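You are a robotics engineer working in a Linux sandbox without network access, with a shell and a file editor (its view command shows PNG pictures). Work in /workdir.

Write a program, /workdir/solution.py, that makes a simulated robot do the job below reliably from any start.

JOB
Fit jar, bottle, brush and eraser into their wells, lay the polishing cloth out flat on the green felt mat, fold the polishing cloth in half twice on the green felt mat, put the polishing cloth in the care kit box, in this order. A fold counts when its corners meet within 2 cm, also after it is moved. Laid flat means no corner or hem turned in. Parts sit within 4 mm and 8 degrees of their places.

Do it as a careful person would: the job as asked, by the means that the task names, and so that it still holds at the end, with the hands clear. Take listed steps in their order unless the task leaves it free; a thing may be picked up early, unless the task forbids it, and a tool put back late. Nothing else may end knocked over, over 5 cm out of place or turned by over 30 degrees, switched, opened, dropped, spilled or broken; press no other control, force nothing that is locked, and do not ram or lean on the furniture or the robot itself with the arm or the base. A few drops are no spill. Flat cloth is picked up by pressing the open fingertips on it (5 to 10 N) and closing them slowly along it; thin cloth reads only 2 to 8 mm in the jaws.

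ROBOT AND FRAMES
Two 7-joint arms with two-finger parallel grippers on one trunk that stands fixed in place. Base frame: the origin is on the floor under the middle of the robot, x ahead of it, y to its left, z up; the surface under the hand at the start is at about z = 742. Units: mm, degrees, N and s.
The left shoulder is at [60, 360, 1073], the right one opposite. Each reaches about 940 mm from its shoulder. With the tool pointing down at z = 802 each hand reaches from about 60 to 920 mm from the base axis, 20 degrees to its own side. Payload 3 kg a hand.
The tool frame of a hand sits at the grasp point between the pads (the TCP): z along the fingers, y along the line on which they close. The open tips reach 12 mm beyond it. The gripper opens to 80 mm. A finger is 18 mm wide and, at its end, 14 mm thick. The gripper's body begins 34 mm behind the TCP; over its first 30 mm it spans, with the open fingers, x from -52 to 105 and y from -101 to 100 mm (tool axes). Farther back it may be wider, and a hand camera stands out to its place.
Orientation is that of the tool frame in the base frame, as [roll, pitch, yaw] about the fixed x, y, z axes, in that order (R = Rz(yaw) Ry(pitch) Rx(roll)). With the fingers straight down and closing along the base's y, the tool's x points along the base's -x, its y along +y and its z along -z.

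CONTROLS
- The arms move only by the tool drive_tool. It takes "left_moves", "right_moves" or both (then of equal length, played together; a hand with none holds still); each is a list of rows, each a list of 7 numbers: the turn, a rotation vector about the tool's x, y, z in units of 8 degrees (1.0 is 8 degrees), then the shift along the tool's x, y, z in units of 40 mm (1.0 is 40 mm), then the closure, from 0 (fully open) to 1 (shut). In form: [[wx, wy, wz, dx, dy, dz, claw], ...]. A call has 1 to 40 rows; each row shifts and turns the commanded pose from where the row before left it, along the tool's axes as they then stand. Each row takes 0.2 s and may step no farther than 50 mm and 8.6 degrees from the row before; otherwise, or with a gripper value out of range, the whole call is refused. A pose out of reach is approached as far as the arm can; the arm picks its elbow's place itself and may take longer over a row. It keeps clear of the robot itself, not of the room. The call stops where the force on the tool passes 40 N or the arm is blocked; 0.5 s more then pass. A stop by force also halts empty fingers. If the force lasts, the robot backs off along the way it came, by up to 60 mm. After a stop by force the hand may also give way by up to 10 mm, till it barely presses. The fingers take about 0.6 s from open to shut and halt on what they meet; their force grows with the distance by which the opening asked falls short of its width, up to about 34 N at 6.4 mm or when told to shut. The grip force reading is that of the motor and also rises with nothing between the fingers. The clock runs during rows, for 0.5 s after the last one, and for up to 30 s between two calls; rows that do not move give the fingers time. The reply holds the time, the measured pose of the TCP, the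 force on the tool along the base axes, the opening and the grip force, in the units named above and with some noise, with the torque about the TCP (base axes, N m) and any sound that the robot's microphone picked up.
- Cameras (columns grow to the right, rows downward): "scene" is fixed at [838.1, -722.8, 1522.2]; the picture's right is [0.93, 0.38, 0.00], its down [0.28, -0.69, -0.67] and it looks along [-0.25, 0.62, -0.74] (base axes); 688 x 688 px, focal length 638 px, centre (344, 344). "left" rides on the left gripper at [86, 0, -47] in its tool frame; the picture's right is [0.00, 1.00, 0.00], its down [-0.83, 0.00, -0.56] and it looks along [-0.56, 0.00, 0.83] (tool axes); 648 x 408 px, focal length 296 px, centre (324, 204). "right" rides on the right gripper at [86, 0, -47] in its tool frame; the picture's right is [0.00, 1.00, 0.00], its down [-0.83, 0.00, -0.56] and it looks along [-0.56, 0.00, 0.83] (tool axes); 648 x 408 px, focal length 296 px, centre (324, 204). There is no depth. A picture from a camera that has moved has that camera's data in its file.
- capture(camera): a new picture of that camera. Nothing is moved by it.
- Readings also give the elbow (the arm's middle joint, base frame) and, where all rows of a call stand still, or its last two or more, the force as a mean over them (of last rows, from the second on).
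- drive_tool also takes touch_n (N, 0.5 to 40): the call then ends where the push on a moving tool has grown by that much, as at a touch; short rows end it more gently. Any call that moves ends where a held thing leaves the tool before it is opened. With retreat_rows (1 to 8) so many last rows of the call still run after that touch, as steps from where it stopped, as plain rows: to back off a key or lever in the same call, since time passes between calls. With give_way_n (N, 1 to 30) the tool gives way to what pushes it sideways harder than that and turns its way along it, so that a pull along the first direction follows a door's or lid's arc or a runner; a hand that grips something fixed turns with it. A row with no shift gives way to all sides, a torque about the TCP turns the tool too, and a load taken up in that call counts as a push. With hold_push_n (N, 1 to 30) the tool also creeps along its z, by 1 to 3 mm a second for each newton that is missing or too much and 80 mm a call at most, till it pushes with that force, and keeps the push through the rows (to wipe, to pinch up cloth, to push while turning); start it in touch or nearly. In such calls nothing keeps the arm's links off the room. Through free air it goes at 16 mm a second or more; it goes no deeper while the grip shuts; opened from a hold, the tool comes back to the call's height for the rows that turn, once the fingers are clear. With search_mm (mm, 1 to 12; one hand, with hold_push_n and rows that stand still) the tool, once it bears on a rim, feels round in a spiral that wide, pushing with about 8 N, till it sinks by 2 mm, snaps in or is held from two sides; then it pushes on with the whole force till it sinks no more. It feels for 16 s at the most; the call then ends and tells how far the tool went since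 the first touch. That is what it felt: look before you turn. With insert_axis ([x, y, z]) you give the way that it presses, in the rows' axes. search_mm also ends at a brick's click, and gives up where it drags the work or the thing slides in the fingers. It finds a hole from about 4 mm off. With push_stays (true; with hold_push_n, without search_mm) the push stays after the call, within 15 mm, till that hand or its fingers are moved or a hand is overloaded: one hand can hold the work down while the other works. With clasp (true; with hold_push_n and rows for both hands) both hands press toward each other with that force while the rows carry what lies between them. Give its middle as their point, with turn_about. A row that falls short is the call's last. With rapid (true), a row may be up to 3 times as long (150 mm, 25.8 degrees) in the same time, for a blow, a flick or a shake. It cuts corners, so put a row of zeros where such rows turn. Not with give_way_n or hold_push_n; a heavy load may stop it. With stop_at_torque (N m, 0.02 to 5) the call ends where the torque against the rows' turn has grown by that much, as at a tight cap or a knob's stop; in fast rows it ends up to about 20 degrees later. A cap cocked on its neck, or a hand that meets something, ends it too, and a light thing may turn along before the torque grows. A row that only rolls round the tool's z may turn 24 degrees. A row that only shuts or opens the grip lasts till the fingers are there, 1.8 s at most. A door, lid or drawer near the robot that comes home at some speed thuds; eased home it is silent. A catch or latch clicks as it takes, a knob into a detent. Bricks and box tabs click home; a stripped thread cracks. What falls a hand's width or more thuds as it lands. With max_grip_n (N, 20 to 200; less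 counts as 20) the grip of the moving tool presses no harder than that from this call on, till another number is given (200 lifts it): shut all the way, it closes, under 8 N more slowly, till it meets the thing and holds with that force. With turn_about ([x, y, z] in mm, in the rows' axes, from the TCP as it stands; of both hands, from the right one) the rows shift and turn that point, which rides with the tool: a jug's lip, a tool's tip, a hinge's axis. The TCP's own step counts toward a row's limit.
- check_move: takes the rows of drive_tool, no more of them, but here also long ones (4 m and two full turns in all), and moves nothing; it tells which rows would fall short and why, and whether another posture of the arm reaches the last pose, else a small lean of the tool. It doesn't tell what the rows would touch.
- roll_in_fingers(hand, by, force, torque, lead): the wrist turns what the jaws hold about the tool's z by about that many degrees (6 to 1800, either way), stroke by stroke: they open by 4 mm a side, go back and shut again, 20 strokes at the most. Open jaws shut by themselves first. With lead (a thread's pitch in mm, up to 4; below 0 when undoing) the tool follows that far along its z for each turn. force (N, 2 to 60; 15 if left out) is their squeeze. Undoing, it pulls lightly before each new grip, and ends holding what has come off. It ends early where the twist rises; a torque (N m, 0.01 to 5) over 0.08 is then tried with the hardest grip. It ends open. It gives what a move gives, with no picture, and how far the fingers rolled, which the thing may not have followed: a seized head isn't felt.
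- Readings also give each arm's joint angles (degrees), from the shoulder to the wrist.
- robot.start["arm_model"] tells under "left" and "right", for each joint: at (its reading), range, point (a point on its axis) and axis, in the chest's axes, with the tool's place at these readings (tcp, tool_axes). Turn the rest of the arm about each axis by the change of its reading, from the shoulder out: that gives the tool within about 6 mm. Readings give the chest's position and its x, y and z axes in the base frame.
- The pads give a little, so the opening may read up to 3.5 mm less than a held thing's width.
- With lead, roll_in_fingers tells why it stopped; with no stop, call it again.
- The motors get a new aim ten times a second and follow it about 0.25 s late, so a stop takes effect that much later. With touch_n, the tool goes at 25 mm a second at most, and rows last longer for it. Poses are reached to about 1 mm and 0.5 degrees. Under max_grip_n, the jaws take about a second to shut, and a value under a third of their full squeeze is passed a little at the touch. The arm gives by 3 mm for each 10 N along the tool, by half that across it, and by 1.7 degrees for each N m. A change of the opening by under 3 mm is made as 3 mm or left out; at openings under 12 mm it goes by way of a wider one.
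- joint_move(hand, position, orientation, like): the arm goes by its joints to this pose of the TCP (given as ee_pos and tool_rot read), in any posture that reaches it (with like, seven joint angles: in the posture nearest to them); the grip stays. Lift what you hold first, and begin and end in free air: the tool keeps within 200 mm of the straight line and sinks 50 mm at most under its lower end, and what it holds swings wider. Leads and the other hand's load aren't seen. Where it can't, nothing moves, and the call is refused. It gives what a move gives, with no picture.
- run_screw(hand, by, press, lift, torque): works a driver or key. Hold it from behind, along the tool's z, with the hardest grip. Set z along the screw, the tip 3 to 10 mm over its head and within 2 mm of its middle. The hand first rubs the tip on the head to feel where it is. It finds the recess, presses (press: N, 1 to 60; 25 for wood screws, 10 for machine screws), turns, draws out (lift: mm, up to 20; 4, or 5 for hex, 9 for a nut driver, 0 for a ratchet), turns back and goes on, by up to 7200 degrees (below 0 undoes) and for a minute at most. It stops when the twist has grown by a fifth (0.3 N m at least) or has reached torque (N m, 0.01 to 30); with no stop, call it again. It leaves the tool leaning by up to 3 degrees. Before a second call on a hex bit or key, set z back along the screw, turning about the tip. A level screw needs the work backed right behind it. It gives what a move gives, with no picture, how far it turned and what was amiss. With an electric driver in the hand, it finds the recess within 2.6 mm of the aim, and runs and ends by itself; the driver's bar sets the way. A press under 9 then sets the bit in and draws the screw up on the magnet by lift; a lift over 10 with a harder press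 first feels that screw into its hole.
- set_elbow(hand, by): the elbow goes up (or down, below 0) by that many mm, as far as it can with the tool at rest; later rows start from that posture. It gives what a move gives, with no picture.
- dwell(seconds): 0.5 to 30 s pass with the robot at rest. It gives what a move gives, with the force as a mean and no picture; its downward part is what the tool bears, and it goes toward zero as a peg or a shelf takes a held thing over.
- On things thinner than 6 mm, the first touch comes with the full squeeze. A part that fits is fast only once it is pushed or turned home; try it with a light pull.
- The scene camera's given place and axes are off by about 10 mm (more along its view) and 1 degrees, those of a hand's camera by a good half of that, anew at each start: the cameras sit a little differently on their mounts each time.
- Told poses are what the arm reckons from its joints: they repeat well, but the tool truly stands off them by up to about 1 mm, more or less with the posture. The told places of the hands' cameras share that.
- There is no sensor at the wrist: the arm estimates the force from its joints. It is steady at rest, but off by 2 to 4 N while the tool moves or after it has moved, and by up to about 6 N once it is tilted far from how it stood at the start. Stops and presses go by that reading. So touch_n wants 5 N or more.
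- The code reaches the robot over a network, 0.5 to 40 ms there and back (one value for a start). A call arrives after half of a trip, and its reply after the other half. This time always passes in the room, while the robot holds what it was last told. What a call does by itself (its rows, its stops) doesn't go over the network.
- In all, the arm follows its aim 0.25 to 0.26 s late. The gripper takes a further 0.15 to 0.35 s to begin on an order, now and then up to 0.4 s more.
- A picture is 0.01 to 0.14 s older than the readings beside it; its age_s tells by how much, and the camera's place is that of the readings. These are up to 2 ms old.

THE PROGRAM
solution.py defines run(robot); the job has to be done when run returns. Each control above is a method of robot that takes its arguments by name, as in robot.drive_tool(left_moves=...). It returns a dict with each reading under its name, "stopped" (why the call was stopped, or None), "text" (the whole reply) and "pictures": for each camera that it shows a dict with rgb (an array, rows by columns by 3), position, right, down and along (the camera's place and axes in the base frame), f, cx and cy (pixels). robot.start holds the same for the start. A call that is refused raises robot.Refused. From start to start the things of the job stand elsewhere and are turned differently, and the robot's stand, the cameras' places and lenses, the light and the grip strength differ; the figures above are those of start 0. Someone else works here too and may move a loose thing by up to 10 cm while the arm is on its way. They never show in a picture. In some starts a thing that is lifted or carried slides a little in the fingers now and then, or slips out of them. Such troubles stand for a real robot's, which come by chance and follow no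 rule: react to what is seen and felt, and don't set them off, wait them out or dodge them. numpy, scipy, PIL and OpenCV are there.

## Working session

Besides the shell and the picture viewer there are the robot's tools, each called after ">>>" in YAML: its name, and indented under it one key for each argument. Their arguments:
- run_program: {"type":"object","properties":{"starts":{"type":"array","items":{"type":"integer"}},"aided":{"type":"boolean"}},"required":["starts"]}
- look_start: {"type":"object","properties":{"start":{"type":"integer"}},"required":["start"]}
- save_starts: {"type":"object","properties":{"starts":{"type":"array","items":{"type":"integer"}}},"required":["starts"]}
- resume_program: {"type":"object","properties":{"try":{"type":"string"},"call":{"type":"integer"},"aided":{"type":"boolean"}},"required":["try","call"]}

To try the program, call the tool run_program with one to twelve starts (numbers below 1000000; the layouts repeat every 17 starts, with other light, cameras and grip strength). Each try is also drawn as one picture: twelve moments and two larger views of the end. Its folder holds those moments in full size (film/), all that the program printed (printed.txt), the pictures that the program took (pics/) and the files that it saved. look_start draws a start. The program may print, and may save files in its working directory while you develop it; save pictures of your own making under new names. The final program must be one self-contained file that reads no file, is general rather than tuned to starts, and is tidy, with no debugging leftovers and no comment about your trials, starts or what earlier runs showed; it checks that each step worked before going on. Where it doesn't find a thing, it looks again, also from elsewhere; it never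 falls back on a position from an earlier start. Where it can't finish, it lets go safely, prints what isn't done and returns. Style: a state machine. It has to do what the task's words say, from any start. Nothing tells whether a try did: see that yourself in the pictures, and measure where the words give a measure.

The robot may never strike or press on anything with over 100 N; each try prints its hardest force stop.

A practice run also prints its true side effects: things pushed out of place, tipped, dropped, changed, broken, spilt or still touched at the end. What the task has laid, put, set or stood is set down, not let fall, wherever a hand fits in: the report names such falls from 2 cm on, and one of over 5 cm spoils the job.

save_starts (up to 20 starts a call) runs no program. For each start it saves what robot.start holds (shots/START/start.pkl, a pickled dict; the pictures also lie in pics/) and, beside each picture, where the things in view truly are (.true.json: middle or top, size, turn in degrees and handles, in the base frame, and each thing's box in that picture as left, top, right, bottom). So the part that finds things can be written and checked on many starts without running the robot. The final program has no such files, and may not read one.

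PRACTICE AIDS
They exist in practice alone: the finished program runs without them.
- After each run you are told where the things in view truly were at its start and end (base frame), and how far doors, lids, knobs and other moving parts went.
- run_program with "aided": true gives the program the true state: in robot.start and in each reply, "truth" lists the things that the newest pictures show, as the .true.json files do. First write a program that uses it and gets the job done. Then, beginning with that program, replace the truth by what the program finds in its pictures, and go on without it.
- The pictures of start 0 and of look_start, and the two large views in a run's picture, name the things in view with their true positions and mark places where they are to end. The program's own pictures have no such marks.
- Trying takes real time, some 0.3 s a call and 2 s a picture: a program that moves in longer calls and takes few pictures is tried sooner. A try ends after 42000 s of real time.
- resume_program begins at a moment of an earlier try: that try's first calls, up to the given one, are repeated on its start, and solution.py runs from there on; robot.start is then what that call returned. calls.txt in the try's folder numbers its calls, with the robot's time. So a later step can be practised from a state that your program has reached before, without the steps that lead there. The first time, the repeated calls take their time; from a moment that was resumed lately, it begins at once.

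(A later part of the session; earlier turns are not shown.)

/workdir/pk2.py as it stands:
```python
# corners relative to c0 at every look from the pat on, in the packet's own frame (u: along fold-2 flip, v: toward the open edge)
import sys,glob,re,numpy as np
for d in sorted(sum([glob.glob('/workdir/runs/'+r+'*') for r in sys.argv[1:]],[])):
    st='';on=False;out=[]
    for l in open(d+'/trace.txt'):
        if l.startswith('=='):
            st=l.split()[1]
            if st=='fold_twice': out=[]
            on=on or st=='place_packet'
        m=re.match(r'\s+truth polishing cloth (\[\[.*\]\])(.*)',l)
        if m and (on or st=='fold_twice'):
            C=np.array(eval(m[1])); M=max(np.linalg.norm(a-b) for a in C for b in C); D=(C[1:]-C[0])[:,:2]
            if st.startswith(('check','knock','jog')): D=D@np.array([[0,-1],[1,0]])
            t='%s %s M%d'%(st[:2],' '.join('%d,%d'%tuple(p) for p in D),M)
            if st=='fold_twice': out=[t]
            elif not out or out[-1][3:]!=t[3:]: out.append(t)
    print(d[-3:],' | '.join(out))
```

>>> run_program:
  starts: [245,246,247,248,249,250,251,252,253,254,255,256]
  aided: true

```text
start 245: the program ran to its end; ended at 384 s after 265 calls; force stops 0; side effects: none; picture: runs/101_start245/film.png
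truly, at the start (base frame, mm): shoe cream jar middle [579.0, 15.0, 763.0], turned 118.0 degrees; sole wash bottle middle [666.0, -116.0, 788.0], turned -130.0 degrees; polish brush middle [592.0, -187.0, 760.0], turned 101.0 degrees; suede eraser middle [764.0, -23.0, 758.0], turned 144.0 degrees; polishing cloth middle [734.0, 223.0, 753.0], its own corners [[632.0, 314.0, 744.0], [555.0, 205.0, 743.0], [839.0, 164.0, 743.0], [907.0, 257.0, 749.0]], 39% lying open; green felt mat top [710.0, -65.0, 742.0], turned 90.0 degrees; care kit box top [616.0, -370.0, 746.0], turned -90.0 degrees; harbour style block middle [642.0, 495.0, 754.0], turned -87.0 degrees; number one cube middle [580.0, 490.0, 754.0], turned -96.0 degrees; care kit box middle [655.0, -370.0, 755.0], turned -90.0 degrees; sale header middle [780.0, 510.0, 781.0], turned -90.0 degrees; header rack middle [780.0, 510.0, 750.0], turned -90.0 degrees; number zero cube middle [642.0, 580.0, 754.0], turned -82.0 degrees; meadow style block middle [704.0, 580.0, 754.0], turned -88.0 degrees
truly, at the end (base frame, mm): shoe cream jar middle [756.0, -303.0, 771.0], turned 118.0 degrees; sole wash bottle middle [758.0, -362.0, 796.0], turned -130.0 degrees; polish brush middle [773.0, -429.0, 768.0], turned 90.0 degrees; suede eraser middle [734.0, -427.0, 766.0], turned 90.0 degrees; polishing cloth middle [585.0, -339.0, 751.0], its own corners [[516.0, -271.0, 747.0], [524.0, -272.0, 759.0], [516.0, -273.0, 757.0], [516.0, -271.0, 749.0]], 25% lying open; green felt mat top [710.0, -65.0, 742.0], turned 90.0 degrees; care kit box top [616.0, -370.0, 746.0], turned -90.0 degrees; number one cube middle [580.0, 490.0, 754.0], turned -96.0 degrees; dune style block middle [580.0, 580.0, 754.0], turned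 -90.0 degrees; harbour style block middle [642.0, 495.0, 754.0], turned -87.0 degrees; number zero cube middle [642.0, 580.0, 754.0], turned -82.0 degrees; care kit box middle [655.0, -370.0, 755.0], turned -90.0 degrees; meadow style block middle [704.0, 580.0, 754.0], turned -88.0 degrees; sale header middle [780.0, 510.0, 781.0], turned -90.0 degrees; header rack middle [780.0, 510.0, 750.0], turned -90.0 degrees
VARIANT 245 jog 60 square 1
smooth_cloth smooth_cloth centre_cloth fold_once fold_twice square_packet take_packet stow_packet jog_packet check_packet check_parts Done.

start 246: the program ran to its end; ended at 371 s after 257 calls; force stops 0; side effects: none; picture: runs/101_start246/film.png
truly, at the start (base frame, mm): shoe cream jar middle [708.0, 9.0, 763.0], turned -91.0 degrees; sole wash bottle middle [650.0, 121.0, 788.0], turned -131.0 degrees; polish brush middle [580.0, 39.0, 760.0], turned 120.0 degrees; suede eraser middle [791.0, -45.0, 758.0], turned 76.0 degrees; polishing cloth middle [785.0, 337.0, 753.0], its own corners [[663.0, 399.0, 744.0], [617.0, 274.0, 743.0], [902.0, 307.0, 743.0], [945.0, 412.0, 750.0]], 39% lying open; green felt mat top [760.0, 35.0, 742.0], turned 90.0 degrees; care kit box top [666.0, -270.0, 746.0], turned -90.0 degrees; number one cube middle [630.0, 590.0, 754.0], turned -96.0 degrees; harbour style block middle [692.0, 595.0, 754.0], turned -87.0 degrees; care kit box middle [705.0, -270.0, 755.0], turned -90.0 degrees; sale header middle [830.0, 610.0, 781.0], turned -90.0 degrees; dune style block middle [630.0, 680.0, 754.0], turned -90.0 degrees
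truly, at the end (base frame, mm): shoe cream jar middle [806.0, -203.0, 771.0], turned -91.0 degrees; sole wash bottle middle [808.0, -262.0, 796.0], turned -131.0 degrees; polish brush middle [823.0, -327.0, 768.0], turned 91.0 degrees; suede eraser middle [784.0, -327.0, 766.0], turned 90.0 degrees; polishing cloth middle [640.0, -242.0, 750.0], its own corners [[569.0, -170.0, 747.0], [573.0, -171.0, 758.0], [569.0, -172.0, 751.0], [566.0, -171.0, 749.0]], 27% lying open; green felt mat top [760.0, 35.0, 742.0], turned 90.0 degrees; care kit box top [666.0, -270.0, 746.0], turned -90.0 degrees; number one cube middle [630.0, 590.0, 754.0], turned -96.0 degrees; harbour style block middle [692.0, 595.0, 754.0], turned -87.0 degrees; dune style block middle [630.0, 680.0, 754.0], turned -90.0 degrees; care kit box middle [705.0, -270.0, 755.0], turned -90.0 degrees; number zero cube middle [692.0, 680.0, 754.0], turned -82.0 degrees
VARIANT 246 jog 72 square 0
smooth_cloth smooth_cloth centre_cloth fold_once fold_twice square_packet take_packet stow_packet jog_packet check_packet check_parts Done.

start 247: the program ran to its end; ended at 399 s after 274 calls; force stops 0; side effects: none; picture: runs/101_start247/film.png
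truly, at the start (base frame, mm): shoe cream jar middle [517.0, 16.0, 763.0], turned 84.0 degrees; sole wash bottle middle [618.0, -121.0, 788.0], turned 137.0 degrees; polish brush middle [494.0, -106.0, 760.0], turned -112.0 degrees; suede eraser middle [749.0, -63.0, 758.0], turned -34.0 degrees; polishing cloth middle [725.0, 167.0, 753.0], its own corners [[631.0, 264.0, 744.0], [546.0, 163.0, 743.0], [826.0, 99.0, 743.0], [900.0, 189.0, 748.0]], 39% lying open; green felt mat top [710.0, -115.0, 742.0], turned 90.0 degrees; care kit box top [616.0, -420.0, 746.0], turned -90.0 degrees; care kit box middle [655.0, -420.0, 755.0], turned -90.0 degrees; number one cube middle [580.0, 440.0, 754.0], turned -96.0 degrees; harbour style block middle [642.0, 445.0, 754.0], turned -87.0 degrees
truly, at the end (base frame, mm): shoe cream jar middle [757.0, -355.0, 771.0], turned 86.0 degrees; sole wash bottle middle [758.0, -411.0, 796.0], turned 137.0 degrees; polish brush middle [773.0, -477.0, 768.0], turned -90.0 degrees; suede eraser middle [736.0, -478.0, 766.0], turned -90.0 degrees; polishing cloth middle [588.0, -393.0, 752.0], its own corners [[523.0, -321.0, 747.0], [516.0, -335.0, 760.0], [516.0, -328.0, 754.0], [516.0, -322.0, 748.0]], 26% lying open; green felt mat top [710.0, -115.0, 742.0], turned 90.0 degrees; care kit box top [616.0, -420.0, 746.0], turned -90.0 degrees; harbour style block middle [642.0, 445.0, 754.0], turned -87.0 degrees; care kit box middle [655.0, -420.0, 755.0], turned -90.0 degrees; sale header middle [780.0, 460.0, 781.0], turned -90.0 degrees; header rack middle [780.0, 460.0, 750.0], turned -90.0 degrees
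VARIANT 247 jog 66 square 0
smooth_cloth smooth_cloth centre_cloth fold_once fold_twice fold_twice square_packet take_packet stow_packet jog_packet check_packet check_parts Done.

start 248: the program ran to its end; ended at 439 s after 320 calls; force stops 0; side effects: none; picture: runs/101_start248/film.png
truly, at the start (base frame, mm): shoe cream jar middle [737.0, -102.0, 763.0], turned 55.0 degrees; sole wash bottle middle [649.0, -152.0, 788.0], turned -33.0 degrees; polish brush middle [583.0, -143.0, 760.0], turned -86.0 degrees; suede eraser middle [587.0, -61.0, 758.0], turned -165.0 degrees; polishing cloth middle [727.0, 243.0, 753.0], its own corners [[623.0, 332.0, 744.0], [550.0, 220.0, 743.0], [834.0, 187.0, 743.0], [899.0, 280.0, 749.0]], 39% lying open; green felt mat top [710.0, -15.0, 742.0], turned 90.0 degrees; care kit box top [616.0, -320.0, 746.0], turned -90.0 degrees; care kit box middle [655.0, -320.0, 755.0], turned -90.0 degrees; harbour style block middle [642.0, 545.0, 754.0], turned -87.0 degrees; number one cube middle [580.0, 540.0, 754.0], turned -96.0 degrees
truly, at the end (base frame, mm): shoe cream jar middle [756.0, -254.0, 771.0], turned 54.0 degrees; sole wash bottle middle [756.0, -311.0, 796.0], turned -33.0 degrees; polish brush middle [772.0, -378.0, 768.0], turned 90.0 degrees; suede eraser middle [734.0, -378.0, 766.0], turned 90.0 degrees; polishing cloth middle [584.0, -289.0, 751.0], its own corners [[516.0, -222.0, 747.0], [520.0, -221.0, 756.0], [516.0, -223.0, 751.0], [516.0, -228.0, 749.0]], 25% lying open; green felt mat top [710.0, -15.0, 742.0], turned 90.0 degrees; care kit box top [616.0, -320.0, 746.0], turned -90.0 degrees; number one cube middle [580.0, 540.0, 754.0], turned -96.0 degrees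; harbour style block middle [642.0, 545.0, 754.0], turned -87.0 degrees; dune style block middle [580.0, 630.0, 754.0], turned -90.0 degrees; care kit box middle [655.0, -320.0, 755.0], turned -90.0 degrees; number zero cube middle [642.0, 630.0, 754.0], turned -82.0 degrees; meadow style block middle [704.0, 630.0, 754.0], turned -88.0 degrees; sale header middle [780.0, 560.0, 781.0], turned -90.0 degrees
VARIANT 248 jog 60 square 0
inspect_part stand_part inspect_part inspect_part smooth_cloth smooth_cloth centre_cloth fold_once fold_twice square_packet take_packet stow_packet jog_packet check_packet check_parts Done.

start 249: the program ran to its end; ended at 354 s after 247 calls; force stops 0; side effects: none; picture: runs/101_start249/film.png
truly, at the start (base frame, mm): shoe cream jar middle [764.0, -85.0, 763.0], turned 102.0 degrees; sole wash bottle middle [612.0, 65.0, 788.0], turned -176.0 degrees; polish brush middle [702.0, -7.0, 760.0], turned -34.0 degrees; suede eraser middle [555.0, 121.0, 758.0], turned -164.0 degrees; polishing cloth middle [719.0, 317.0, 753.0], its own corners [[605.0, 393.0, 744.0], [543.0, 277.0, 743.0], [832.0, 273.0, 743.0], [884.0, 377.0, 748.0]], 39% lying open; green felt mat top [710.0, 35.0, 742.0], turned 90.0 degrees; care kit box top [616.0, -270.0, 746.0], turned -90.0 degrees; care kit box middle [655.0, -270.0, 755.0], turned -90.0 degrees; number one cube middle [580.0, 590.0, 754.0], turned -96.0 degrees; harbour style block middle [642.0, 595.0, 754.0], turned -87.0 degrees; sale header middle [780.0, 610.0, 781.0], turned -90.0 degrees
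truly, at the end (base frame, mm): shoe cream jar middle [757.0, -203.0, 771.0], turned 102.0 degrees; sole wash bottle middle [758.0, -262.0, 796.0], turned -176.0 degrees; polish brush middle [773.0, -328.0, 768.0], turned -90.0 degrees; suede eraser middle [735.0, -328.0, 766.0], turned 90.0 degrees; polishing cloth middle [589.0, -243.0, 750.0], its own corners [[523.0, -171.0, 747.0], [525.0, -172.0, 757.0], [519.0, -172.0, 757.0], [516.0, -171.0, 749.0]], 26% lying open; green felt mat top [710.0, 35.0, 742.0], turned 90.0 degrees; care kit box top [616.0, -270.0, 746.0], turned -90.0 degrees; number one cube middle [580.0, 590.0, 754.0], turned -96.0 degrees; harbour style block middle [642.0, 595.0, 754.0], turned -87.0 degrees; dune style block middle [580.0, 680.0, 754.0], turned -90.0 degrees; care kit box middle [655.0, -270.0, 755.0], turned -90.0 degrees; number zero cube middle [642.0, 680.0, 754.0], turned -82.0 degrees
VARIANT 249 jog 72 square 1
smooth_cloth smooth_cloth centre_cloth fold_once fold_twice square_packet take_packet stow_packet jog_packet check_packet check_parts Done.

start 250: the program ran to its end; ended at 451 s after 318 calls; force stops 0; side effects: none; picture: runs/101_start250/film.png
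truly, at the start (base frame, mm): shoe cream jar middle [666.0, 25.0, 763.0], turned -87.0 degrees; sole wash bottle middle [520.0, -205.0, 788.0], turned 9.0 degrees; polish brush middle [651.0, -115.0, 760.0], turned 160.0 degrees; suede eraser middle [566.0, -117.0, 758.0], turned -175.0 degrees; polishing cloth middle [714.0, 209.0, 753.0], its own corners [[621.0, 310.0, 744.0], [534.0, 209.0, 743.0], [813.0, 140.0, 743.0], [889.0, 227.0, 749.0]], 39% lying open; green felt mat top [710.0, -65.0, 742.0], turned 90.0 degrees; care kit box top [616.0, -370.0, 746.0], turned -90.0 degrees; care kit box middle [655.0, -370.0, 755.0], turned -90.0 degrees; number one cube middle [580.0, 490.0, 754.0], turned -96.0 degrees; harbour style block middle [642.0, 495.0, 754.0], turned -87.0 degrees
truly, at the end (base frame, mm): shoe cream jar middle [757.0, -304.0, 771.0], turned -87.0 degrees; sole wash bottle middle [756.0, -361.0, 796.0], turned 9.0 degrees; polish brush middle [773.0, -429.0, 768.0], turned -90.0 degrees; suede eraser middle [735.0, -428.0, 766.0], turned 90.0 degrees; polishing cloth middle [587.0, -341.0, 750.0], its own corners [[522.0, -271.0, 747.0], [523.0, -271.0, 760.0], [516.0, -272.0, 757.0], [516.0, -271.0, 748.0]], 25% lying open; green felt mat top [710.0, -65.0, 742.0], turned 90.0 degrees; care kit box top [616.0, -370.0, 746.0], turned -90.0 degrees; number one cube middle [580.0, 490.0, 754.0], turned -96.0 degrees; dune style block middle [580.0, 580.0, 754.0], turned -90.0 degrees; harbour style block middle [642.0, 495.0, 754.0], turned -87.0 degrees; number zero cube middle [642.0, 580.0, 754.0], turned -82.0 degrees; care kit box middle [655.0, -370.0, 755.0], turned -90.0 degrees; meadow style block middle [704.0, 580.0, 754.0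], turned -88.0 degrees; sale header middle [780.0, 510.0, 781.0], turned -90.0 degrees; header rack middle [780.0, 510.0, 750.0], turned -90.0 degrees
VARIANT 250 jog 66 square 1
smooth_cloth smooth_cloth centre_cloth fold_once fold_twice square_packet take_packet stow_packet jog_packet check_packet check_parts Done.

start 251: the program ran to its end; ended at 387 s after 265 calls; force stops 0; side effects: none; picture: runs/101_start251/film.png
truly, at the start (base frame, mm): shoe cream jar middle [706.0, 69.0, 763.0], turned 170.0 degrees; sole wash bottle middle [784.0, -78.0, 788.0], turned -11.0 degrees; polish brush middle [726.0, -147.0, 760.0], turned -179.0 degrees; suede eraser middle [636.0, 81.0, 758.0], turned 128.0 degrees; polishing cloth middle [753.0, 277.0, 753.0], its own corners [[628.0, 332.0, 744.0], [587.0, 206.0, 743.0], [872.0, 253.0, 743.0], [907.0, 364.0, 749.0]], 39% lying open; green felt mat top [760.0, -15.0, 742.0], turned 90.0 degrees; care kit box top [666.0, -320.0, 746.0], turned -90.0 degrees; care kit box middle [705.0, -320.0, 755.0], turned -90.0 degrees
truly, at the end (base frame, mm): shoe cream jar middle [808.0, -254.0, 771.0], turned 170.0 degrees; sole wash bottle middle [808.0, -312.0, 796.0], turned -11.0 degrees; polish brush middle [824.0, -378.0, 768.0], turned -90.0 degrees; suede eraser middle [785.0, -378.0, 766.0], turned 91.0 degrees; polishing cloth middle [635.0, -287.0, 755.0], its own corners [[581.0, -221.0, 747.0], [569.0, -221.0, 754.0], [566.0, -221.0, 750.0], [567.0, -221.0, 748.0]], 23% lying open; green felt mat top [760.0, -15.0, 742.0], turned 90.0 degrees; care kit box top [666.0, -320.0, 746.0], turned -90.0 degrees; number one cube middle [630.0, 540.0, 754.0], turned -96.0 degrees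; dune style block middle [630.0, 630.0, 754.0], turned -90.0 degrees; harbour style block middle [692.0, 545.0, 754.0], turned -87.0 degrees; number zero cube middle [692.0, 630.0, 754.0], turned -82.0 degrees; care kit box middle [705.0, -320.0, 755.0], turned -90.0 degrees
VARIANT 251 jog 60 square 1
smooth_cloth smooth_cloth centre_cloth fold_once fold_twice square_packet take_packet stow_packet jog_packet check_packet check_parts Done.

start 252: the program ran to its end; ended at 390 s after 277 calls; force stops 0; side effects: none; picture: runs/101_start252/film.png
truly, at the start (base frame, mm): shoe cream jar middle [715.0, -62.0, 763.0], turned 164.0 degrees; sole wash bottle middle [607.0, -32.0, 788.0], turned -163.0 degrees; polish brush middle [508.0, -128.0, 760.0], turned 117.0 degrees; suede eraser middle [784.0, -142.0, 758.0], turned -76.0 degrees; polishing cloth middle [694.0, 143.0, 753.0], its own corners [[587.0, 227.0, 744.0], [517.0, 114.0, 743.0], [805.0, 93.0, 743.0], [864.0, 192.0, 750.0]], 39% lying open; green felt mat top [710.0, -115.0, 742.0], turned 90.0 degrees; care kit box top [616.0, -420.0, 746.0], turned -90.0 degrees; care kit box middle [655.0, -420.0, 755.0], turned -90.0 degrees; harbour style block middle [642.0, 445.0, 754.0], turned -87.0 degrees; number one cube middle [580.0, 440.0, 754.0], turned -96.0 degrees; sale header middle [780.0, 460.0, 781.0], turned -90.0 degrees; header rack middle [780.0, 460.0, 750.0], turned -90.0 degrees; number zero cube middle [642.0, 530.0, 754.0], turned -82.0 degrees; dune style block middle [580.0, 530.0, 754.0], turned -90.0 degrees; meadow style block middle [704.0, 530.0, 754.0], turned -88.0 degrees
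truly, at the end (base frame, mm): shoe cream jar middle [758.0, -355.0, 771.0], turned 164.0 degrees; sole wash bottle middle [757.0, -412.0, 796.0], turned -163.0 degrees; polish brush middle [773.0, -477.0, 768.0], turned 90.0 degrees; suede eraser middle [736.0, -478.0, 766.0], turned -90.0 degrees; polishing cloth middle [591.0, -393.0, 750.0], its own corners [[527.0, -321.0, 747.0], [529.0, -322.0, 757.0], [524.0, -324.0, 751.0], [521.0, -321.0, 748.0]], 27% lying open; green felt mat top [710.0, -115.0, 742.0], turned 90.0 degrees; care kit box top [616.0, -420.0, 746.0], turned -90.0 degrees; number one cube middle [580.0, 440.0, 754.0], turned -96.0 degrees; dune style block middle [580.0, 530.0, 754.0], turned -90.0 degrees; harbour style block middle [642.0, 445.0, 754.0], turned -87.0 degrees; number zero cube middle [642.0, 530.0, 754.0], turned -82.0 degrees; care kit box middle [655.0, -420.0, 755.0], turned -90.0 degrees; meadow style block middle [704.0, 530.0, 754.0], turned -88.0 degrees; sale header middle [780.0, 460.0, 781.0], turned -90.0 degrees; header rack middle [780.0, 460.0, 750.0], turned -90.0 degrees
VARIANT 252 jog 72 square 0
smooth_cloth smooth_cloth centre_cloth fold_once fold_twice fold_twice square_packet take_packet stow_packet jog_packet check_packet check_parts Not done: fit the jar.

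start 253: the program ran to its end; ended at 355 s after 244 calls; force stops 0; side effects: none; picture: runs/101_start253/film.png
truly, at the start (base frame, mm): shoe cream jar middle [718.0, -70.0, 763.0], turned -51.0 degrees; sole wash bottle middle [577.0, 77.0, 788.0], turned -21.0 degrees; polish brush middle [578.0, -12.0, 760.0], turned -5.0 degrees; suede eraser middle [709.0, 53.0, 758.0], turned -177.0 degrees; polishing cloth middle [725.0, 266.0, 753.0], its own corners [[624.0, 358.0, 744.0], [546.0, 249.0, 743.0], [830.0, 206.0, 743.0], [899.0, 296.0, 750.0]], 39% lying open; green felt mat top [710.0, 35.0, 742.0], turned 90.0 degrees; care kit box top [616.0, -270.0, 746.0], turned -90.0 degrees; care kit box middle [655.0, -270.0, 755.0], turned -90.0 degrees
truly, at the end (base frame, mm): shoe cream jar middle [756.0, -204.0, 771.0], turned -51.0 degrees; sole wash bottle middle [758.0, -262.0, 796.0], turned -21.0 degrees; polish brush middle [774.0, -329.0, 768.0], turned 90.0 degrees; suede eraser middle [735.0, -328.0, 766.0], turned 90.0 degrees; polishing cloth middle [589.0, -240.0, 750.0], its own corners [[532.0, -171.0, 747.0], [519.0, -176.0, 758.0], [517.0, -174.0, 748.0], [526.0, -171.0, 748.0]], 27% lying open; green felt mat top [710.0, 35.0, 742.0], turned 90.0 degrees; care kit box top [616.0, -270.0, 746.0], turned -90.0 degrees; number one cube middle [580.0, 590.0, 754.0], turned -96.0 degrees; harbour style block middle [642.0, 595.0, 754.0], turned -87.0 degrees; dune style block middle [580.0, 680.0, 754.0], turned -90.0 degrees; care kit box middle [655.0, -270.0, 755.0], turned -90.0 degrees; number zero cube middle [642.0, 680.0, 754.0], turned -82.0 degrees
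VARIANT 253 jog 66 square 0
smooth_cloth smooth_cloth centre_cloth fold_once fold_twice square_packet take_packet stow_packet jog_packet check_packet check_parts Done.

start 254: the program ran to its end; ended at 377 s after 267 calls; force stops 0; side effects: none; picture: runs/101_start254/film.png
truly, at the start (base frame, mm): shoe cream jar middle [576.0, -161.0, 763.0], turned -24.0 degrees; sole wash bottle middle [564.0, -26.0, 788.0], turned 89.0 degrees; polish brush middle [755.0, -20.0, 760.0], turned 97.0 degrees; suede eraser middle [730.0, -126.0, 758.0], turned -45.0 degrees; polishing cloth middle [741.0, 130.0, 753.0], its own corners [[636.0, 217.0, 744.0], [563.0, 106.0, 743.0], [849.0, 75.0, 743.0], [914.0, 169.0, 750.0]], 39% lying open; green felt mat top [710.0, -65.0, 742.0], turned 90.0 degrees; care kit box top [616.0, -370.0, 746.0], turned -90.0 degrees; number one cube middle [580.0, 490.0, 754.0], turned -96.0 degrees; harbour style block middle [642.0, 495.0, 754.0], turned -87.0 degrees; sale header middle [780.0, 510.0, 781.0], turned -90.0 degrees; header rack middle [780.0, 510.0, 750.0], turned -90.0 degrees; number zero cube middle [642.0, 580.0, 754.0], turned -82.0 degrees; dune style block middle [580.0, 580.0, 754.0], turned -90.0 degrees; meadow style block middle [704.0, 580.0, 754.0], turned -88.0 degrees; care kit box middle [655.0, -370.0, 755.0], turned -90.0 degrees
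truly, at the end (base frame, mm): shoe cream jar middle [757.0, -304.0, 771.0], turned -19.0 degrees; sole wash bottle middle [758.0, -361.0, 796.0], turned 89.0 degrees; polish brush middle [773.0, -428.0, 768.0], turned 89.0 degrees; suede eraser middle [734.0, -428.0, 766.0], turned -90.0 degrees; polishing cloth middle [587.0, -339.0, 752.0], its own corners [[535.0, -271.0, 747.0], [526.0, -273.0, 769.0], [521.0, -271.0, 757.0], [532.0, -271.0, 748.0]], 25% lying open; green felt mat top [710.0, -65.0, 742.0], turned 90.0 degrees; care kit box top [616.0, -370.0, 746.0], turned -90.0 degrees; number one cube middle [580.0, 490.0, 754.0], turned -96.0 degrees; dune style block middle [580.0, 580.0, 754.0], turned -90.0 degrees; harbour style block middle [642.0, 495.0, 754.0], turned -87.0 degrees; number zero cube middle [642.0, 580.0, 754.0], turned -82.0 degrees; care kit box middle [655.0, -370.0, 755.0], turned -90.0 degrees; meadow style block middle [704.0, 580.0, 754.0], turned -88.0 degrees; sale header middle [780.0, 510.0, 781.0], turned -90.0 degrees; header rack middle [780.0, 510.0, 750.0], turned -90.0 degrees
VARIANT 254 jog 60 square 0
inspect_part smooth_cloth smooth_cloth centre_cloth fold_once fold_twice square_packet take_packet stow_packet jog_packet check_packet check_parts Done.

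start 255: the program ran to its end; ended at 397 s after 273 calls; force stops 0; side effects: none; picture: runs/101_start255/film.png
truly, at the start (base frame, mm): shoe cream jar middle [779.0, 176.0, 763.0], turned 117.0 degrees; sole wash bottle middle [700.0, -105.0, 788.0], turned -44.0 degrees; polish brush middle [730.0, 13.0, 760.0], turned -164.0 degrees; suede eraser middle [550.0, 39.0, 758.0], turned -73.0 degrees; polishing cloth middle [722.0, 338.0, 753.0], its own corners [[606.0, 411.0, 744.0], [550.0, 291.0, 743.0], [836.0, 298.0, 743.0], [887.0, 401.0, 749.0]], 40% lying open; green felt mat top [710.0, 35.0, 742.0], turned 90.0 degrees; care kit box top [616.0, -270.0, 746.0], turned -90.0 degrees; care kit box middle [655.0, -270.0, 755.0], turned -90.0 degrees; number one cube middle [580.0, 590.0, 754.0], turned -96.0 degrees; harbour style block middle [642.0, 595.0, 754.0], turned -87.0 degrees
truly, at the end (base frame, mm): shoe cream jar middle [757.0, -204.0, 771.0], turned 88.0 degrees; sole wash bottle middle [758.0, -262.0, 796.0], turned -44.0 degrees; polish brush middle [773.0, -327.0, 768.0], turned -90.0 degrees; suede eraser middle [735.0, -328.0, 766.0], turned -90.0 degrees; polishing cloth middle [589.0, -242.0, 750.0], its own corners [[521.0, -171.0, 747.0], [521.0, -173.0, 756.0], [516.0, -171.0, 753.0], [516.0, -171.0, 749.0]], 26% lying open; green felt mat top [710.0, 35.0, 742.0], turned 90.0 degrees; care kit box top [616.0, -270.0, 746.0], turned -90.0 degrees; care kit box middle [655.0, -270.0, 755.0], turned -90.0 degrees
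VARIANT 255 jog 72 square 1
stand_part inspect_part smooth_cloth smooth_cloth centre_cloth fold_once fold_twice square_packet take_packet stow_packet jog_packet check_packet check_parts Done.

start 256: the program ran to its end; ended at 466 s after 313 calls; force stops 0; side effects: none; picture: runs/101_start256/film.png
truly, at the start (base frame, mm): shoe cream jar middle [771.0, 137.0, 763.0], turned 8.0 degrees; sole wash bottle middle [644.0, 92.0, 788.0], turned 176.0 degrees; polish brush middle [727.0, -63.0, 760.0], turned -42.0 degrees; suede eraser middle [636.0, -26.0, 758.0], turned 113.0 degrees; polishing cloth middle [732.0, 289.0, 753.0], its own corners [[635.0, 385.0, 744.0], [553.0, 282.0, 743.0], [834.0, 224.0, 743.0], [907.0, 314.0, 749.0]], 39% lying open; green felt mat top [710.0, 35.0, 742.0], turned 90.0 degrees; care kit box top [616.0, -270.0, 746.0], turned -90.0 degrees; care kit box middle [655.0, -270.0, 755.0], turned -90.0 degrees
truly, at the end (base frame, mm): shoe cream jar middle [756.0, -204.0, 771.0], turned -11.0 degrees; sole wash bottle middle [758.0, -262.0, 796.0], turned 176.0 degrees; polish brush middle [774.0, -329.0, 768.0], turned 90.0 degrees; suede eraser middle [734.0, -328.0, 766.0], turned 90.0 degrees; polishing cloth middle [589.0, -241.0, 750.0], its own corners [[526.0, -171.0, 747.0], [525.0, -171.0, 755.0], [520.0, -171.0, 754.0], [517.0, -171.0, 750.0]], 26% lying open; green felt mat top [710.0, 35.0, 742.0], turned 90.0 degrees; care kit box top [616.0, -270.0, 746.0], turned -90.0 degrees; number one cube middle [580.0, 590.0, 754.0], turned -96.0 degrees; harbour style block middle [642.0, 595.0, 754.0], turned -87.0 degrees; care kit box middle [655.0, -270.0, 755.0], turned -90.0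 degrees
VARIANT 256 jog 66 square 1
stand_part inspect_part inspect_part smooth_cloth smooth_cloth centre_cloth fold_once fold_twice square_packet take_packet stow_packet jog_packet check_packet check_parts Not done: fit the jar.
```

```bash
cd /workdir && python3 pk2.py 101; python3 sc.py 101; python3 st.py 101; python3 fs.py 101
```

```text
245 fo -1,-2 6,1 7,5 M13 | pl 4,-5 5,1 7,5 M15 | ta -1,-6 -4,-2 0,3 M14 | jo -12,-15 -13,-8 -11,-3 M22 | ch -1,-8 -2,0 0,0 M14
246 fo 3,-1 7,0 5,7 M11 | pl 5,-3 7,0 5,7 M12 | jo -7,-10 -6,-5 -8,1 M16 | ch -1,-4 -2,0 -1,3 M11
247 fo -22,4 -3,14 1,11 M29 | pl -23,3 -4,12 0,10 M28 | jo -26,1 -10,11 -7,6 M29 | ch -14,7 -7,7 -1,7 M20
248 fo 6,1 10,4 6,6 M11 | pl 8,0 11,3 7,6 M14 | jo -3,-10 -6,-2 -8,1 M13 | ch 1,-4 -1,0 -6,0 M10
249 fo 4,2 9,7 7,8 M12 | pl 5,1 8,5 7,7 M12 | ta 4,-3 4,0 5,5 M15 | jo -9,-10 -9,-4 -7,1 M16 | ch -1,-2 -1,4 0,7 M12
250 fo 7,-2 8,3 5,8 M13 | pl 6,-2 8,3 4,8 M13 | ta 2,-6 -1,-2 -1,3 M14 | jo -15,-16 -16,-8 -11,-1 M25 | ch 0,-1 -1,6 0,6 M13
251 fo -8,4 0,8 2,8 M12 | pl -6,5 2,9 3,7 M11 | ta -5,0 -2,1 0,0 M12 | jo -11,-3 -14,-1 -19,-3 M19 | ch 0,12 0,15 0,14 M15
252 fo -1,-5 2,-4 7,3 M15 | pl 0,-7 1,-3 7,3 M15 | jo -12,-16 -14,-9 -6,-3 M22 | ch -1,-2 -3,3 0,6 M12
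253 fo -10,0 -3,6 10,5 M22 | pl -9,-2 -3,5 10,4 M22 | jo -21,-9 -19,-2 -5,-3 M25 | ch -5,13 -3,15 0,6 M17
254 fo -3,-1 1,6 8,8 M18 | pl -4,-1 0,5 8,7 M18 | jo -18,-7 -19,-1 -7,2 M20 | ch -2,9 0,14 0,3 M23
255 fo -2,1 3,6 3,6 M12 | pl -2,2 2,6 2,6 M11 | ta -5,-3 -3,2 -1,1 M12 | jo -15,-9 -12,-3 -11,-2 M20 | ch -2,0 0,5 0,5 M9
256 fo -1,0 6,5 6,6 M11 | pl 0,0 6,5 6,6 M12 | ta -4,-4 -1,1 0,2 M11 | jo -11,-12 -10,-6 -10,-2 M18 | ch 0,1 0,6 0,9 M9
245 ok   L-c1 -19,+17 z758.4 F16 rot-177.3| c2-c1 +2,+4 | R z758.4 F8 | after: L F[1, -1, 2] o17.1 R F[0, -1, 1] 5.3
246 ok   L-c1 -19,+17 z758.2 F16 rot-177.7| c2-c1 +3,+4 | R z759.6 F10 | after: L F[0, -6, 11] o14.4 R F[0, -2, 10] 5.4
247 ok   L-c1 -7,+19 z758.1 F14 rot-177.5| c2-c1 +17,+4 | R z758.4 F9 | after: L F[0, -3, 12] o15.0 R F[1, -3, 10] 11.5
248 ok   L-c1 -20,+16 z758.2 F15 rot-177.3| c2-c1 +2,+4 | R z758.0 F7 | after: L F[0, -3, 12] o16.2 R F[-3, -2, 6] 6.1
249 ok   L-c1 -19,+18 z758.8 F15 rot-177.5| c2-c1 +3,+4 | R z758.4 F13 | after: L F[-2, -4, 12] o14.3 R F[-3, -4, 13] 5.9
250 ok   L-c1 -20,+16 z757.8 F12 rot-177.3| c2-c1 +1,+4 | R z758.4 F9 | after: L F[1, 2, -1] o15.4 R F[-1, -1, 3] 6.1
251 ok   L-c1 -22,+18 z758.0 F18 rot-177.4| c2-c1 +3,+5 | R z759.0 F5 | after: L F[1, -6, 14] o15.3 R F[0, -4, 6] 5.5
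252 MISS L-c1 -18,+17 z758.1 F11 rot-177.3| c2-c1 +1,+1 | R z758.5 F13 | after: L F[-2, 1, 3] o16.0 R F[2, 1, 1] 14.7
253 ok   L-c1 -22,+19 z758.1 F15 rot-177.4| c2-c1 +1,+3 | R z758.7 F11 | after: L F[-3, -1, 4] o17.1 R F[0, 0, 3] 9.5
254 ok   L-c1 -19,+18 z758.1 F18 rot-177.5| c2-c1 +1,+3 | R z758.8 F10 | after: L F[-1, -2, 5] o14.6 R F[1, 0, 2] 9.9
255 ok   L-c1 -18,+20 z758.1 F16 rot-177.3| c2-c1 +2,+3 | R z758.6 F11 | after: L F[0, -4, 12] o14.1 R F[-1, -3, 9] 5.8
256 ok   L-c1 -20,+19 z757.6 F15 rot-177.3| c2-c1 +1,+4 | R z758.6 F12 | after: L F[0, -1, 3] o16.5 R F[-1, 0, 3] 6.1
101_245 t4 i4 sm2 ce F1 ps F2 pp2 sq tp st jog_packet ck cp |  
101_246 t4 i4 sm2 ce F1 ps2 F2 pp2 sq tp st jog_packet ck cp |  
101_247 t4 i5 sm2 ce F1 ps F2 ps F2 pp2 sq tp st jog_packet ck cp |  
101_248 t7 i4 sm2 ce F1 ps2 F2 pp2 sq tp st jog_packet ck cp |  
101_249 t4 i4 sm2 ce F1 ps F2 pp2 sq tp st jog_packet ck cp |  
101_250 t4 i9 sm2 ce F1 ps2 F2 pp2 sq tp st jog_packet ck cp |  
101_251 t4 i4 sm2 ce F1 ps2 F2 pp2 sq tp st jog_packet ck cp |  
101_252 t4 i5 sm2 ce F1 ps F2 ps F2 pp2 sq tp st jog_packet ck cp |  fit the jar.
101_253 t4 i4 sm2 ce F1 ps F2 pp2 sq tp st jog_packet ck cp |  
101_254 t5 i4 sm2 ce F1 ps F2 pp2 sq tp st jog_packet ck cp |  
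101_255 t5 i4 sm2 ce F1 ps F2 pp2 sq tp st jog_packet ck cp |  
101_256 t6 i4 sm2 ce F1 ps F2 pp2 sq tp st jog_packet ck cp |  fit the jar.
245  jog 60 square 1
   strip   c0 667,256 | 0,-303,2 2,-299,3 7,6,2  
   Dlift   c0 670,251 | -10,-250,34 -6,-251,40 7,5,2  o [5.3
   over    c0 667,258 | -2,-43,9 2,-44,14 7,5,2 M50 
   risen   c0 667,258 | -4,-15,23 4,-3,16 7,6,2 M31 
   after   c0 671,271 | -1,-2,11 6,1,5 7,5,3 M13 
   take_   c0 683,25 | -1,-6,14 -4,-2,15 0,3,3 M14 
   check   c0 516,-271 | 8,-1,17 0,-2,15 0,0,7 M14 
246  jog 72 square 0
   strip   c0 700,276 | 5,-301,3 8,-297,4 4,7,1  
   Dlift   c0 700,274 | 2,-252,32 4,-252,39 5,7,2  o [5.4
   over    c0 698,282 | 5,-45,8 7,-44,14 4,7,1 M52 
   risen   c0 697,282 | 2,-6,19 8,0,9 5,8,2 M22 
   after   c0 699,294 | 3,-1,11 7,0,6 5,7,3 M11 
   take_   c0 730,123 | 5,-3,11 7,0,5 5,7,3 M12 
   check   c0 569,-170 | 4,-1,16 0,-2,9 -3,-1,7 M11 
247  jog 66 square 0
   strip   c0 677,242 | -25,-297,1 -8,-293,2 -1,13,2  
   Dlift   c0 679,237 | -32,-243,31 -17,-251,37 2,12,2  o [11.5
   strip   c0 679,237 | -35,-282,1 -17,-285,1 2,12,2  
   Dlift   c0 680,237 | -35,-235,34 -18,-237,36 2,12,1  o [6.0
   over    c0 681,235 | -27,-31,9 -9,-33,9 4,11,2 M52 
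   risen   c0 681,236 | -29,5,22 -3,12,15 4,11,1 M39 
   after   c0 678,265 | -22,4,19 -3,14,7 1,11,2 M29 
   take_   c0 690,-38 | -23,3,17 -4,12,9 0,10,2 M28 
   check   c0 523,-321 | -7,-14,18 -7,-7,12 -7,-1,6 M20 
248  jog 60 square 0
   strip   c0 648,276 | 6,-300,3 8,-296,4 7,6,3  
   Dlift   c0 650,274 | 1,-252,34 3,-253,39 6,6,2  o [6.1
   over    c0 648,277 | 6,-40,9 9,-41,14 7,7,3 M49 
   risen   c0 648,277 | 6,-5,21 10,4,4 6,7,3 M21 
   after   c0 649,289 | 6,1,11 10,4,5 6,6,3 M11 
   take_   c0 676,71 | 8,0,13 11,3,5 7,6,3 M14 
   check   c0 516,-222 | 4,1,14 0,-1,9 0,-6,7 M10 
249  jog 72 square 1
   strip   c0 658,254 | 8,-302,2 11,-298,3 7,7,2  
   Dlift   c0 659,249 | 3,-249,34 7,-249,40 8,7,2  o [5.9
   over    c0 657,254 | 5,-40,8 9,-40,13 8,7,3 M48 
   risen   c0 657,255 | 2,-3,20 9,3,15 8,8,2 M21 
   after   c0 659,274 | 4,2,12 9,7,5 7,8,2 M12 
   take_   c0 681,124 | 4,-3,16 4,0,16 5,5,3 M15 
   check   c0 523,-171 | 2,-1,15 -4,-1,15 -7,0,7 M12 
250  jog 66 square 1
   strip   c0 649,276 | 7,-299,2 8,-295,3 5,8,2  
   Dlift   c0 651,274 | 1,-251,33 2,-251,39 5,7,2  o [6.1
   over    c0 649,280 | 5,-43,8 7,-44,13 4,8,3 M53 
   risen   c0 649,280 | 5,-5,20 8,3,5 4,8,3 M21 
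   after   c0 649,294 | 7,-2,12 8,3,5 5,8,3 M13 
   take_   c0 683,26 | 2,-6,13 -1,-2,15 -1,3,2 M14 
   check   c0 522,-271 | 1,0,18 -6,-1,15 -6,0,6 M13 
251  jog 60 square 1
   strip   c0 700,274 | 4,-300,2 7,-295,3 5,7,2  
   Dlift   c0 702,270 | -8,-249,32 0,-250,39 6,8,1  o [5.5
   over    c0 701,275 | -4,-41,8 4,-41,13 3,8,1 M50 
   risen   c0 701,276 | -11,-9,23 1,8,4 2,8,2 M29 
   after   c0 700,291 | -8,4,9 0,8,4 2,8,3 M12 
   take_   c0 736,69 | -5,0,12 -2,1,4 0,0,2 M12 
   check   c0 581,-221 | -12,0,12 -15,0,8 -14,0,6 M15 
252  jog 72 square 0
   strip   c0 663,249 | 5,-305,2 6,-304,4 9,2,4  
   Dlift   c0 667,244 | -19,-302,2 -7,-258,52 8,1,3  o [14.7
   strip   c0 667,244 | -14,-303,1 -11,-301,2 8,1,3  
   Dlift   c0 672,237 | -16,-247,34 -13,-248,40 8,2,4  o [6.2
   over    c0 673,242 | -6,-48,9 -4,-48,14 8,3,3 M53 
   risen   c0 673,242 | -2,-9,13 2,-3,5 8,3,2 M19 
   after   c0 676,255 | -1,-5,13 2,-4,4 7,3,3 M15 
   take_   c0 682,-27 | 0,-7,13 1,-3,4 7,3,3 M15 
   check   c0 527,-321 | 2,-1,15 -3,-3,9 -6,0,6 M12 
253  jog 66 square 0
   strip   c0 660,255 | 8,-305,2 9,-302,3 8,4,2  
   Dlift   c0 663,249 | -9,-250,34 -1,-254,49 9,5,2  o [9.5
   over    c0 666,257 | -9,-44,10 -1,-48,23 9,4,2 M56 
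   risen   c0 670,257 | -21,-10,21 -6,4,4 9,4,3 M37 
   after   c0 670,268 | -10,0,12 -3,6,3 10,5,2 M22 
   take_   c0 686,120 | -9,-2,12 -3,5,4 10,4,2 M22 
   check   c0 532,-171 | -13,-5,16 -15,-3,6 -6,0,6 M17 
254  jog 60 square 0
   strip   c0 665,254 | 6,-303,2 7,-300,3 7,7,2  
   Dlift   c0 670,251 | -7,-256,33 -4,-257,47 7,7,1  o [9.9
   over    c0 672,257 | -4,-47,8 -1,-49,21 8,7,2 M59 
   risen   c0 672,257 | -7,-10,25 -1,1,20 8,7,1 M33 
   after   c0 674,270 | -3,-1,14 1,6,5 8,8,2 M18 
   take_   c0 685,20 | -4,-1,13 0,5,4 8,7,2 M18 
   check   c0 535,-271 | -9,-2,27 -14,0,15 -3,0,6 M23 
255  jog 72 square 1
   strip   c0 663,257 | 0,-304,2 2,-301,3 6,4,3  
   Dlift   c0 667,250 | -10,-248,32 -5,-248,38 6,6,2  o [5.8
   over    c0 666,255 | -5,-39,8 1,-40,13 3,6,1 M47 
   risen   c0 666,257 | -7,-7,22 2,6,4 2,6,3 M24 
   after   c0 666,269 | -2,1,13 3,6,4 3,6,3 M12 
   take_   c0 688,123 | -5,-3,12 -3,2,10 -1,1,2 M12 
   check   c0 521,-171 | 0,-2,14 -5,0,11 -5,0,7 M9 
256  jog 66 square 1
   strip   c0 661,255 | -1,-304,2 0,-300,3 6,5,2  
   Dlift   c0 664,248 | -7,-250,32 -4,-251,39 6,6,2  o [6.1
   over    c0 662,255 | 2,-43,9 6,-43,14 6,5,3 M49 
   risen   c0 662,255 | -3,-10,23 6,5,4 6,7,2 M28 
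   after   c0 664,268 | -1,0,9 6,5,4 6,6,3 M11 
   take_   c0 684,127 | -4,-4,11 -1,1,8 0,2,2 M11 
   check   c0 526,-171 | -1,0,13 -6,0,12 -9,0,8 M9 
```

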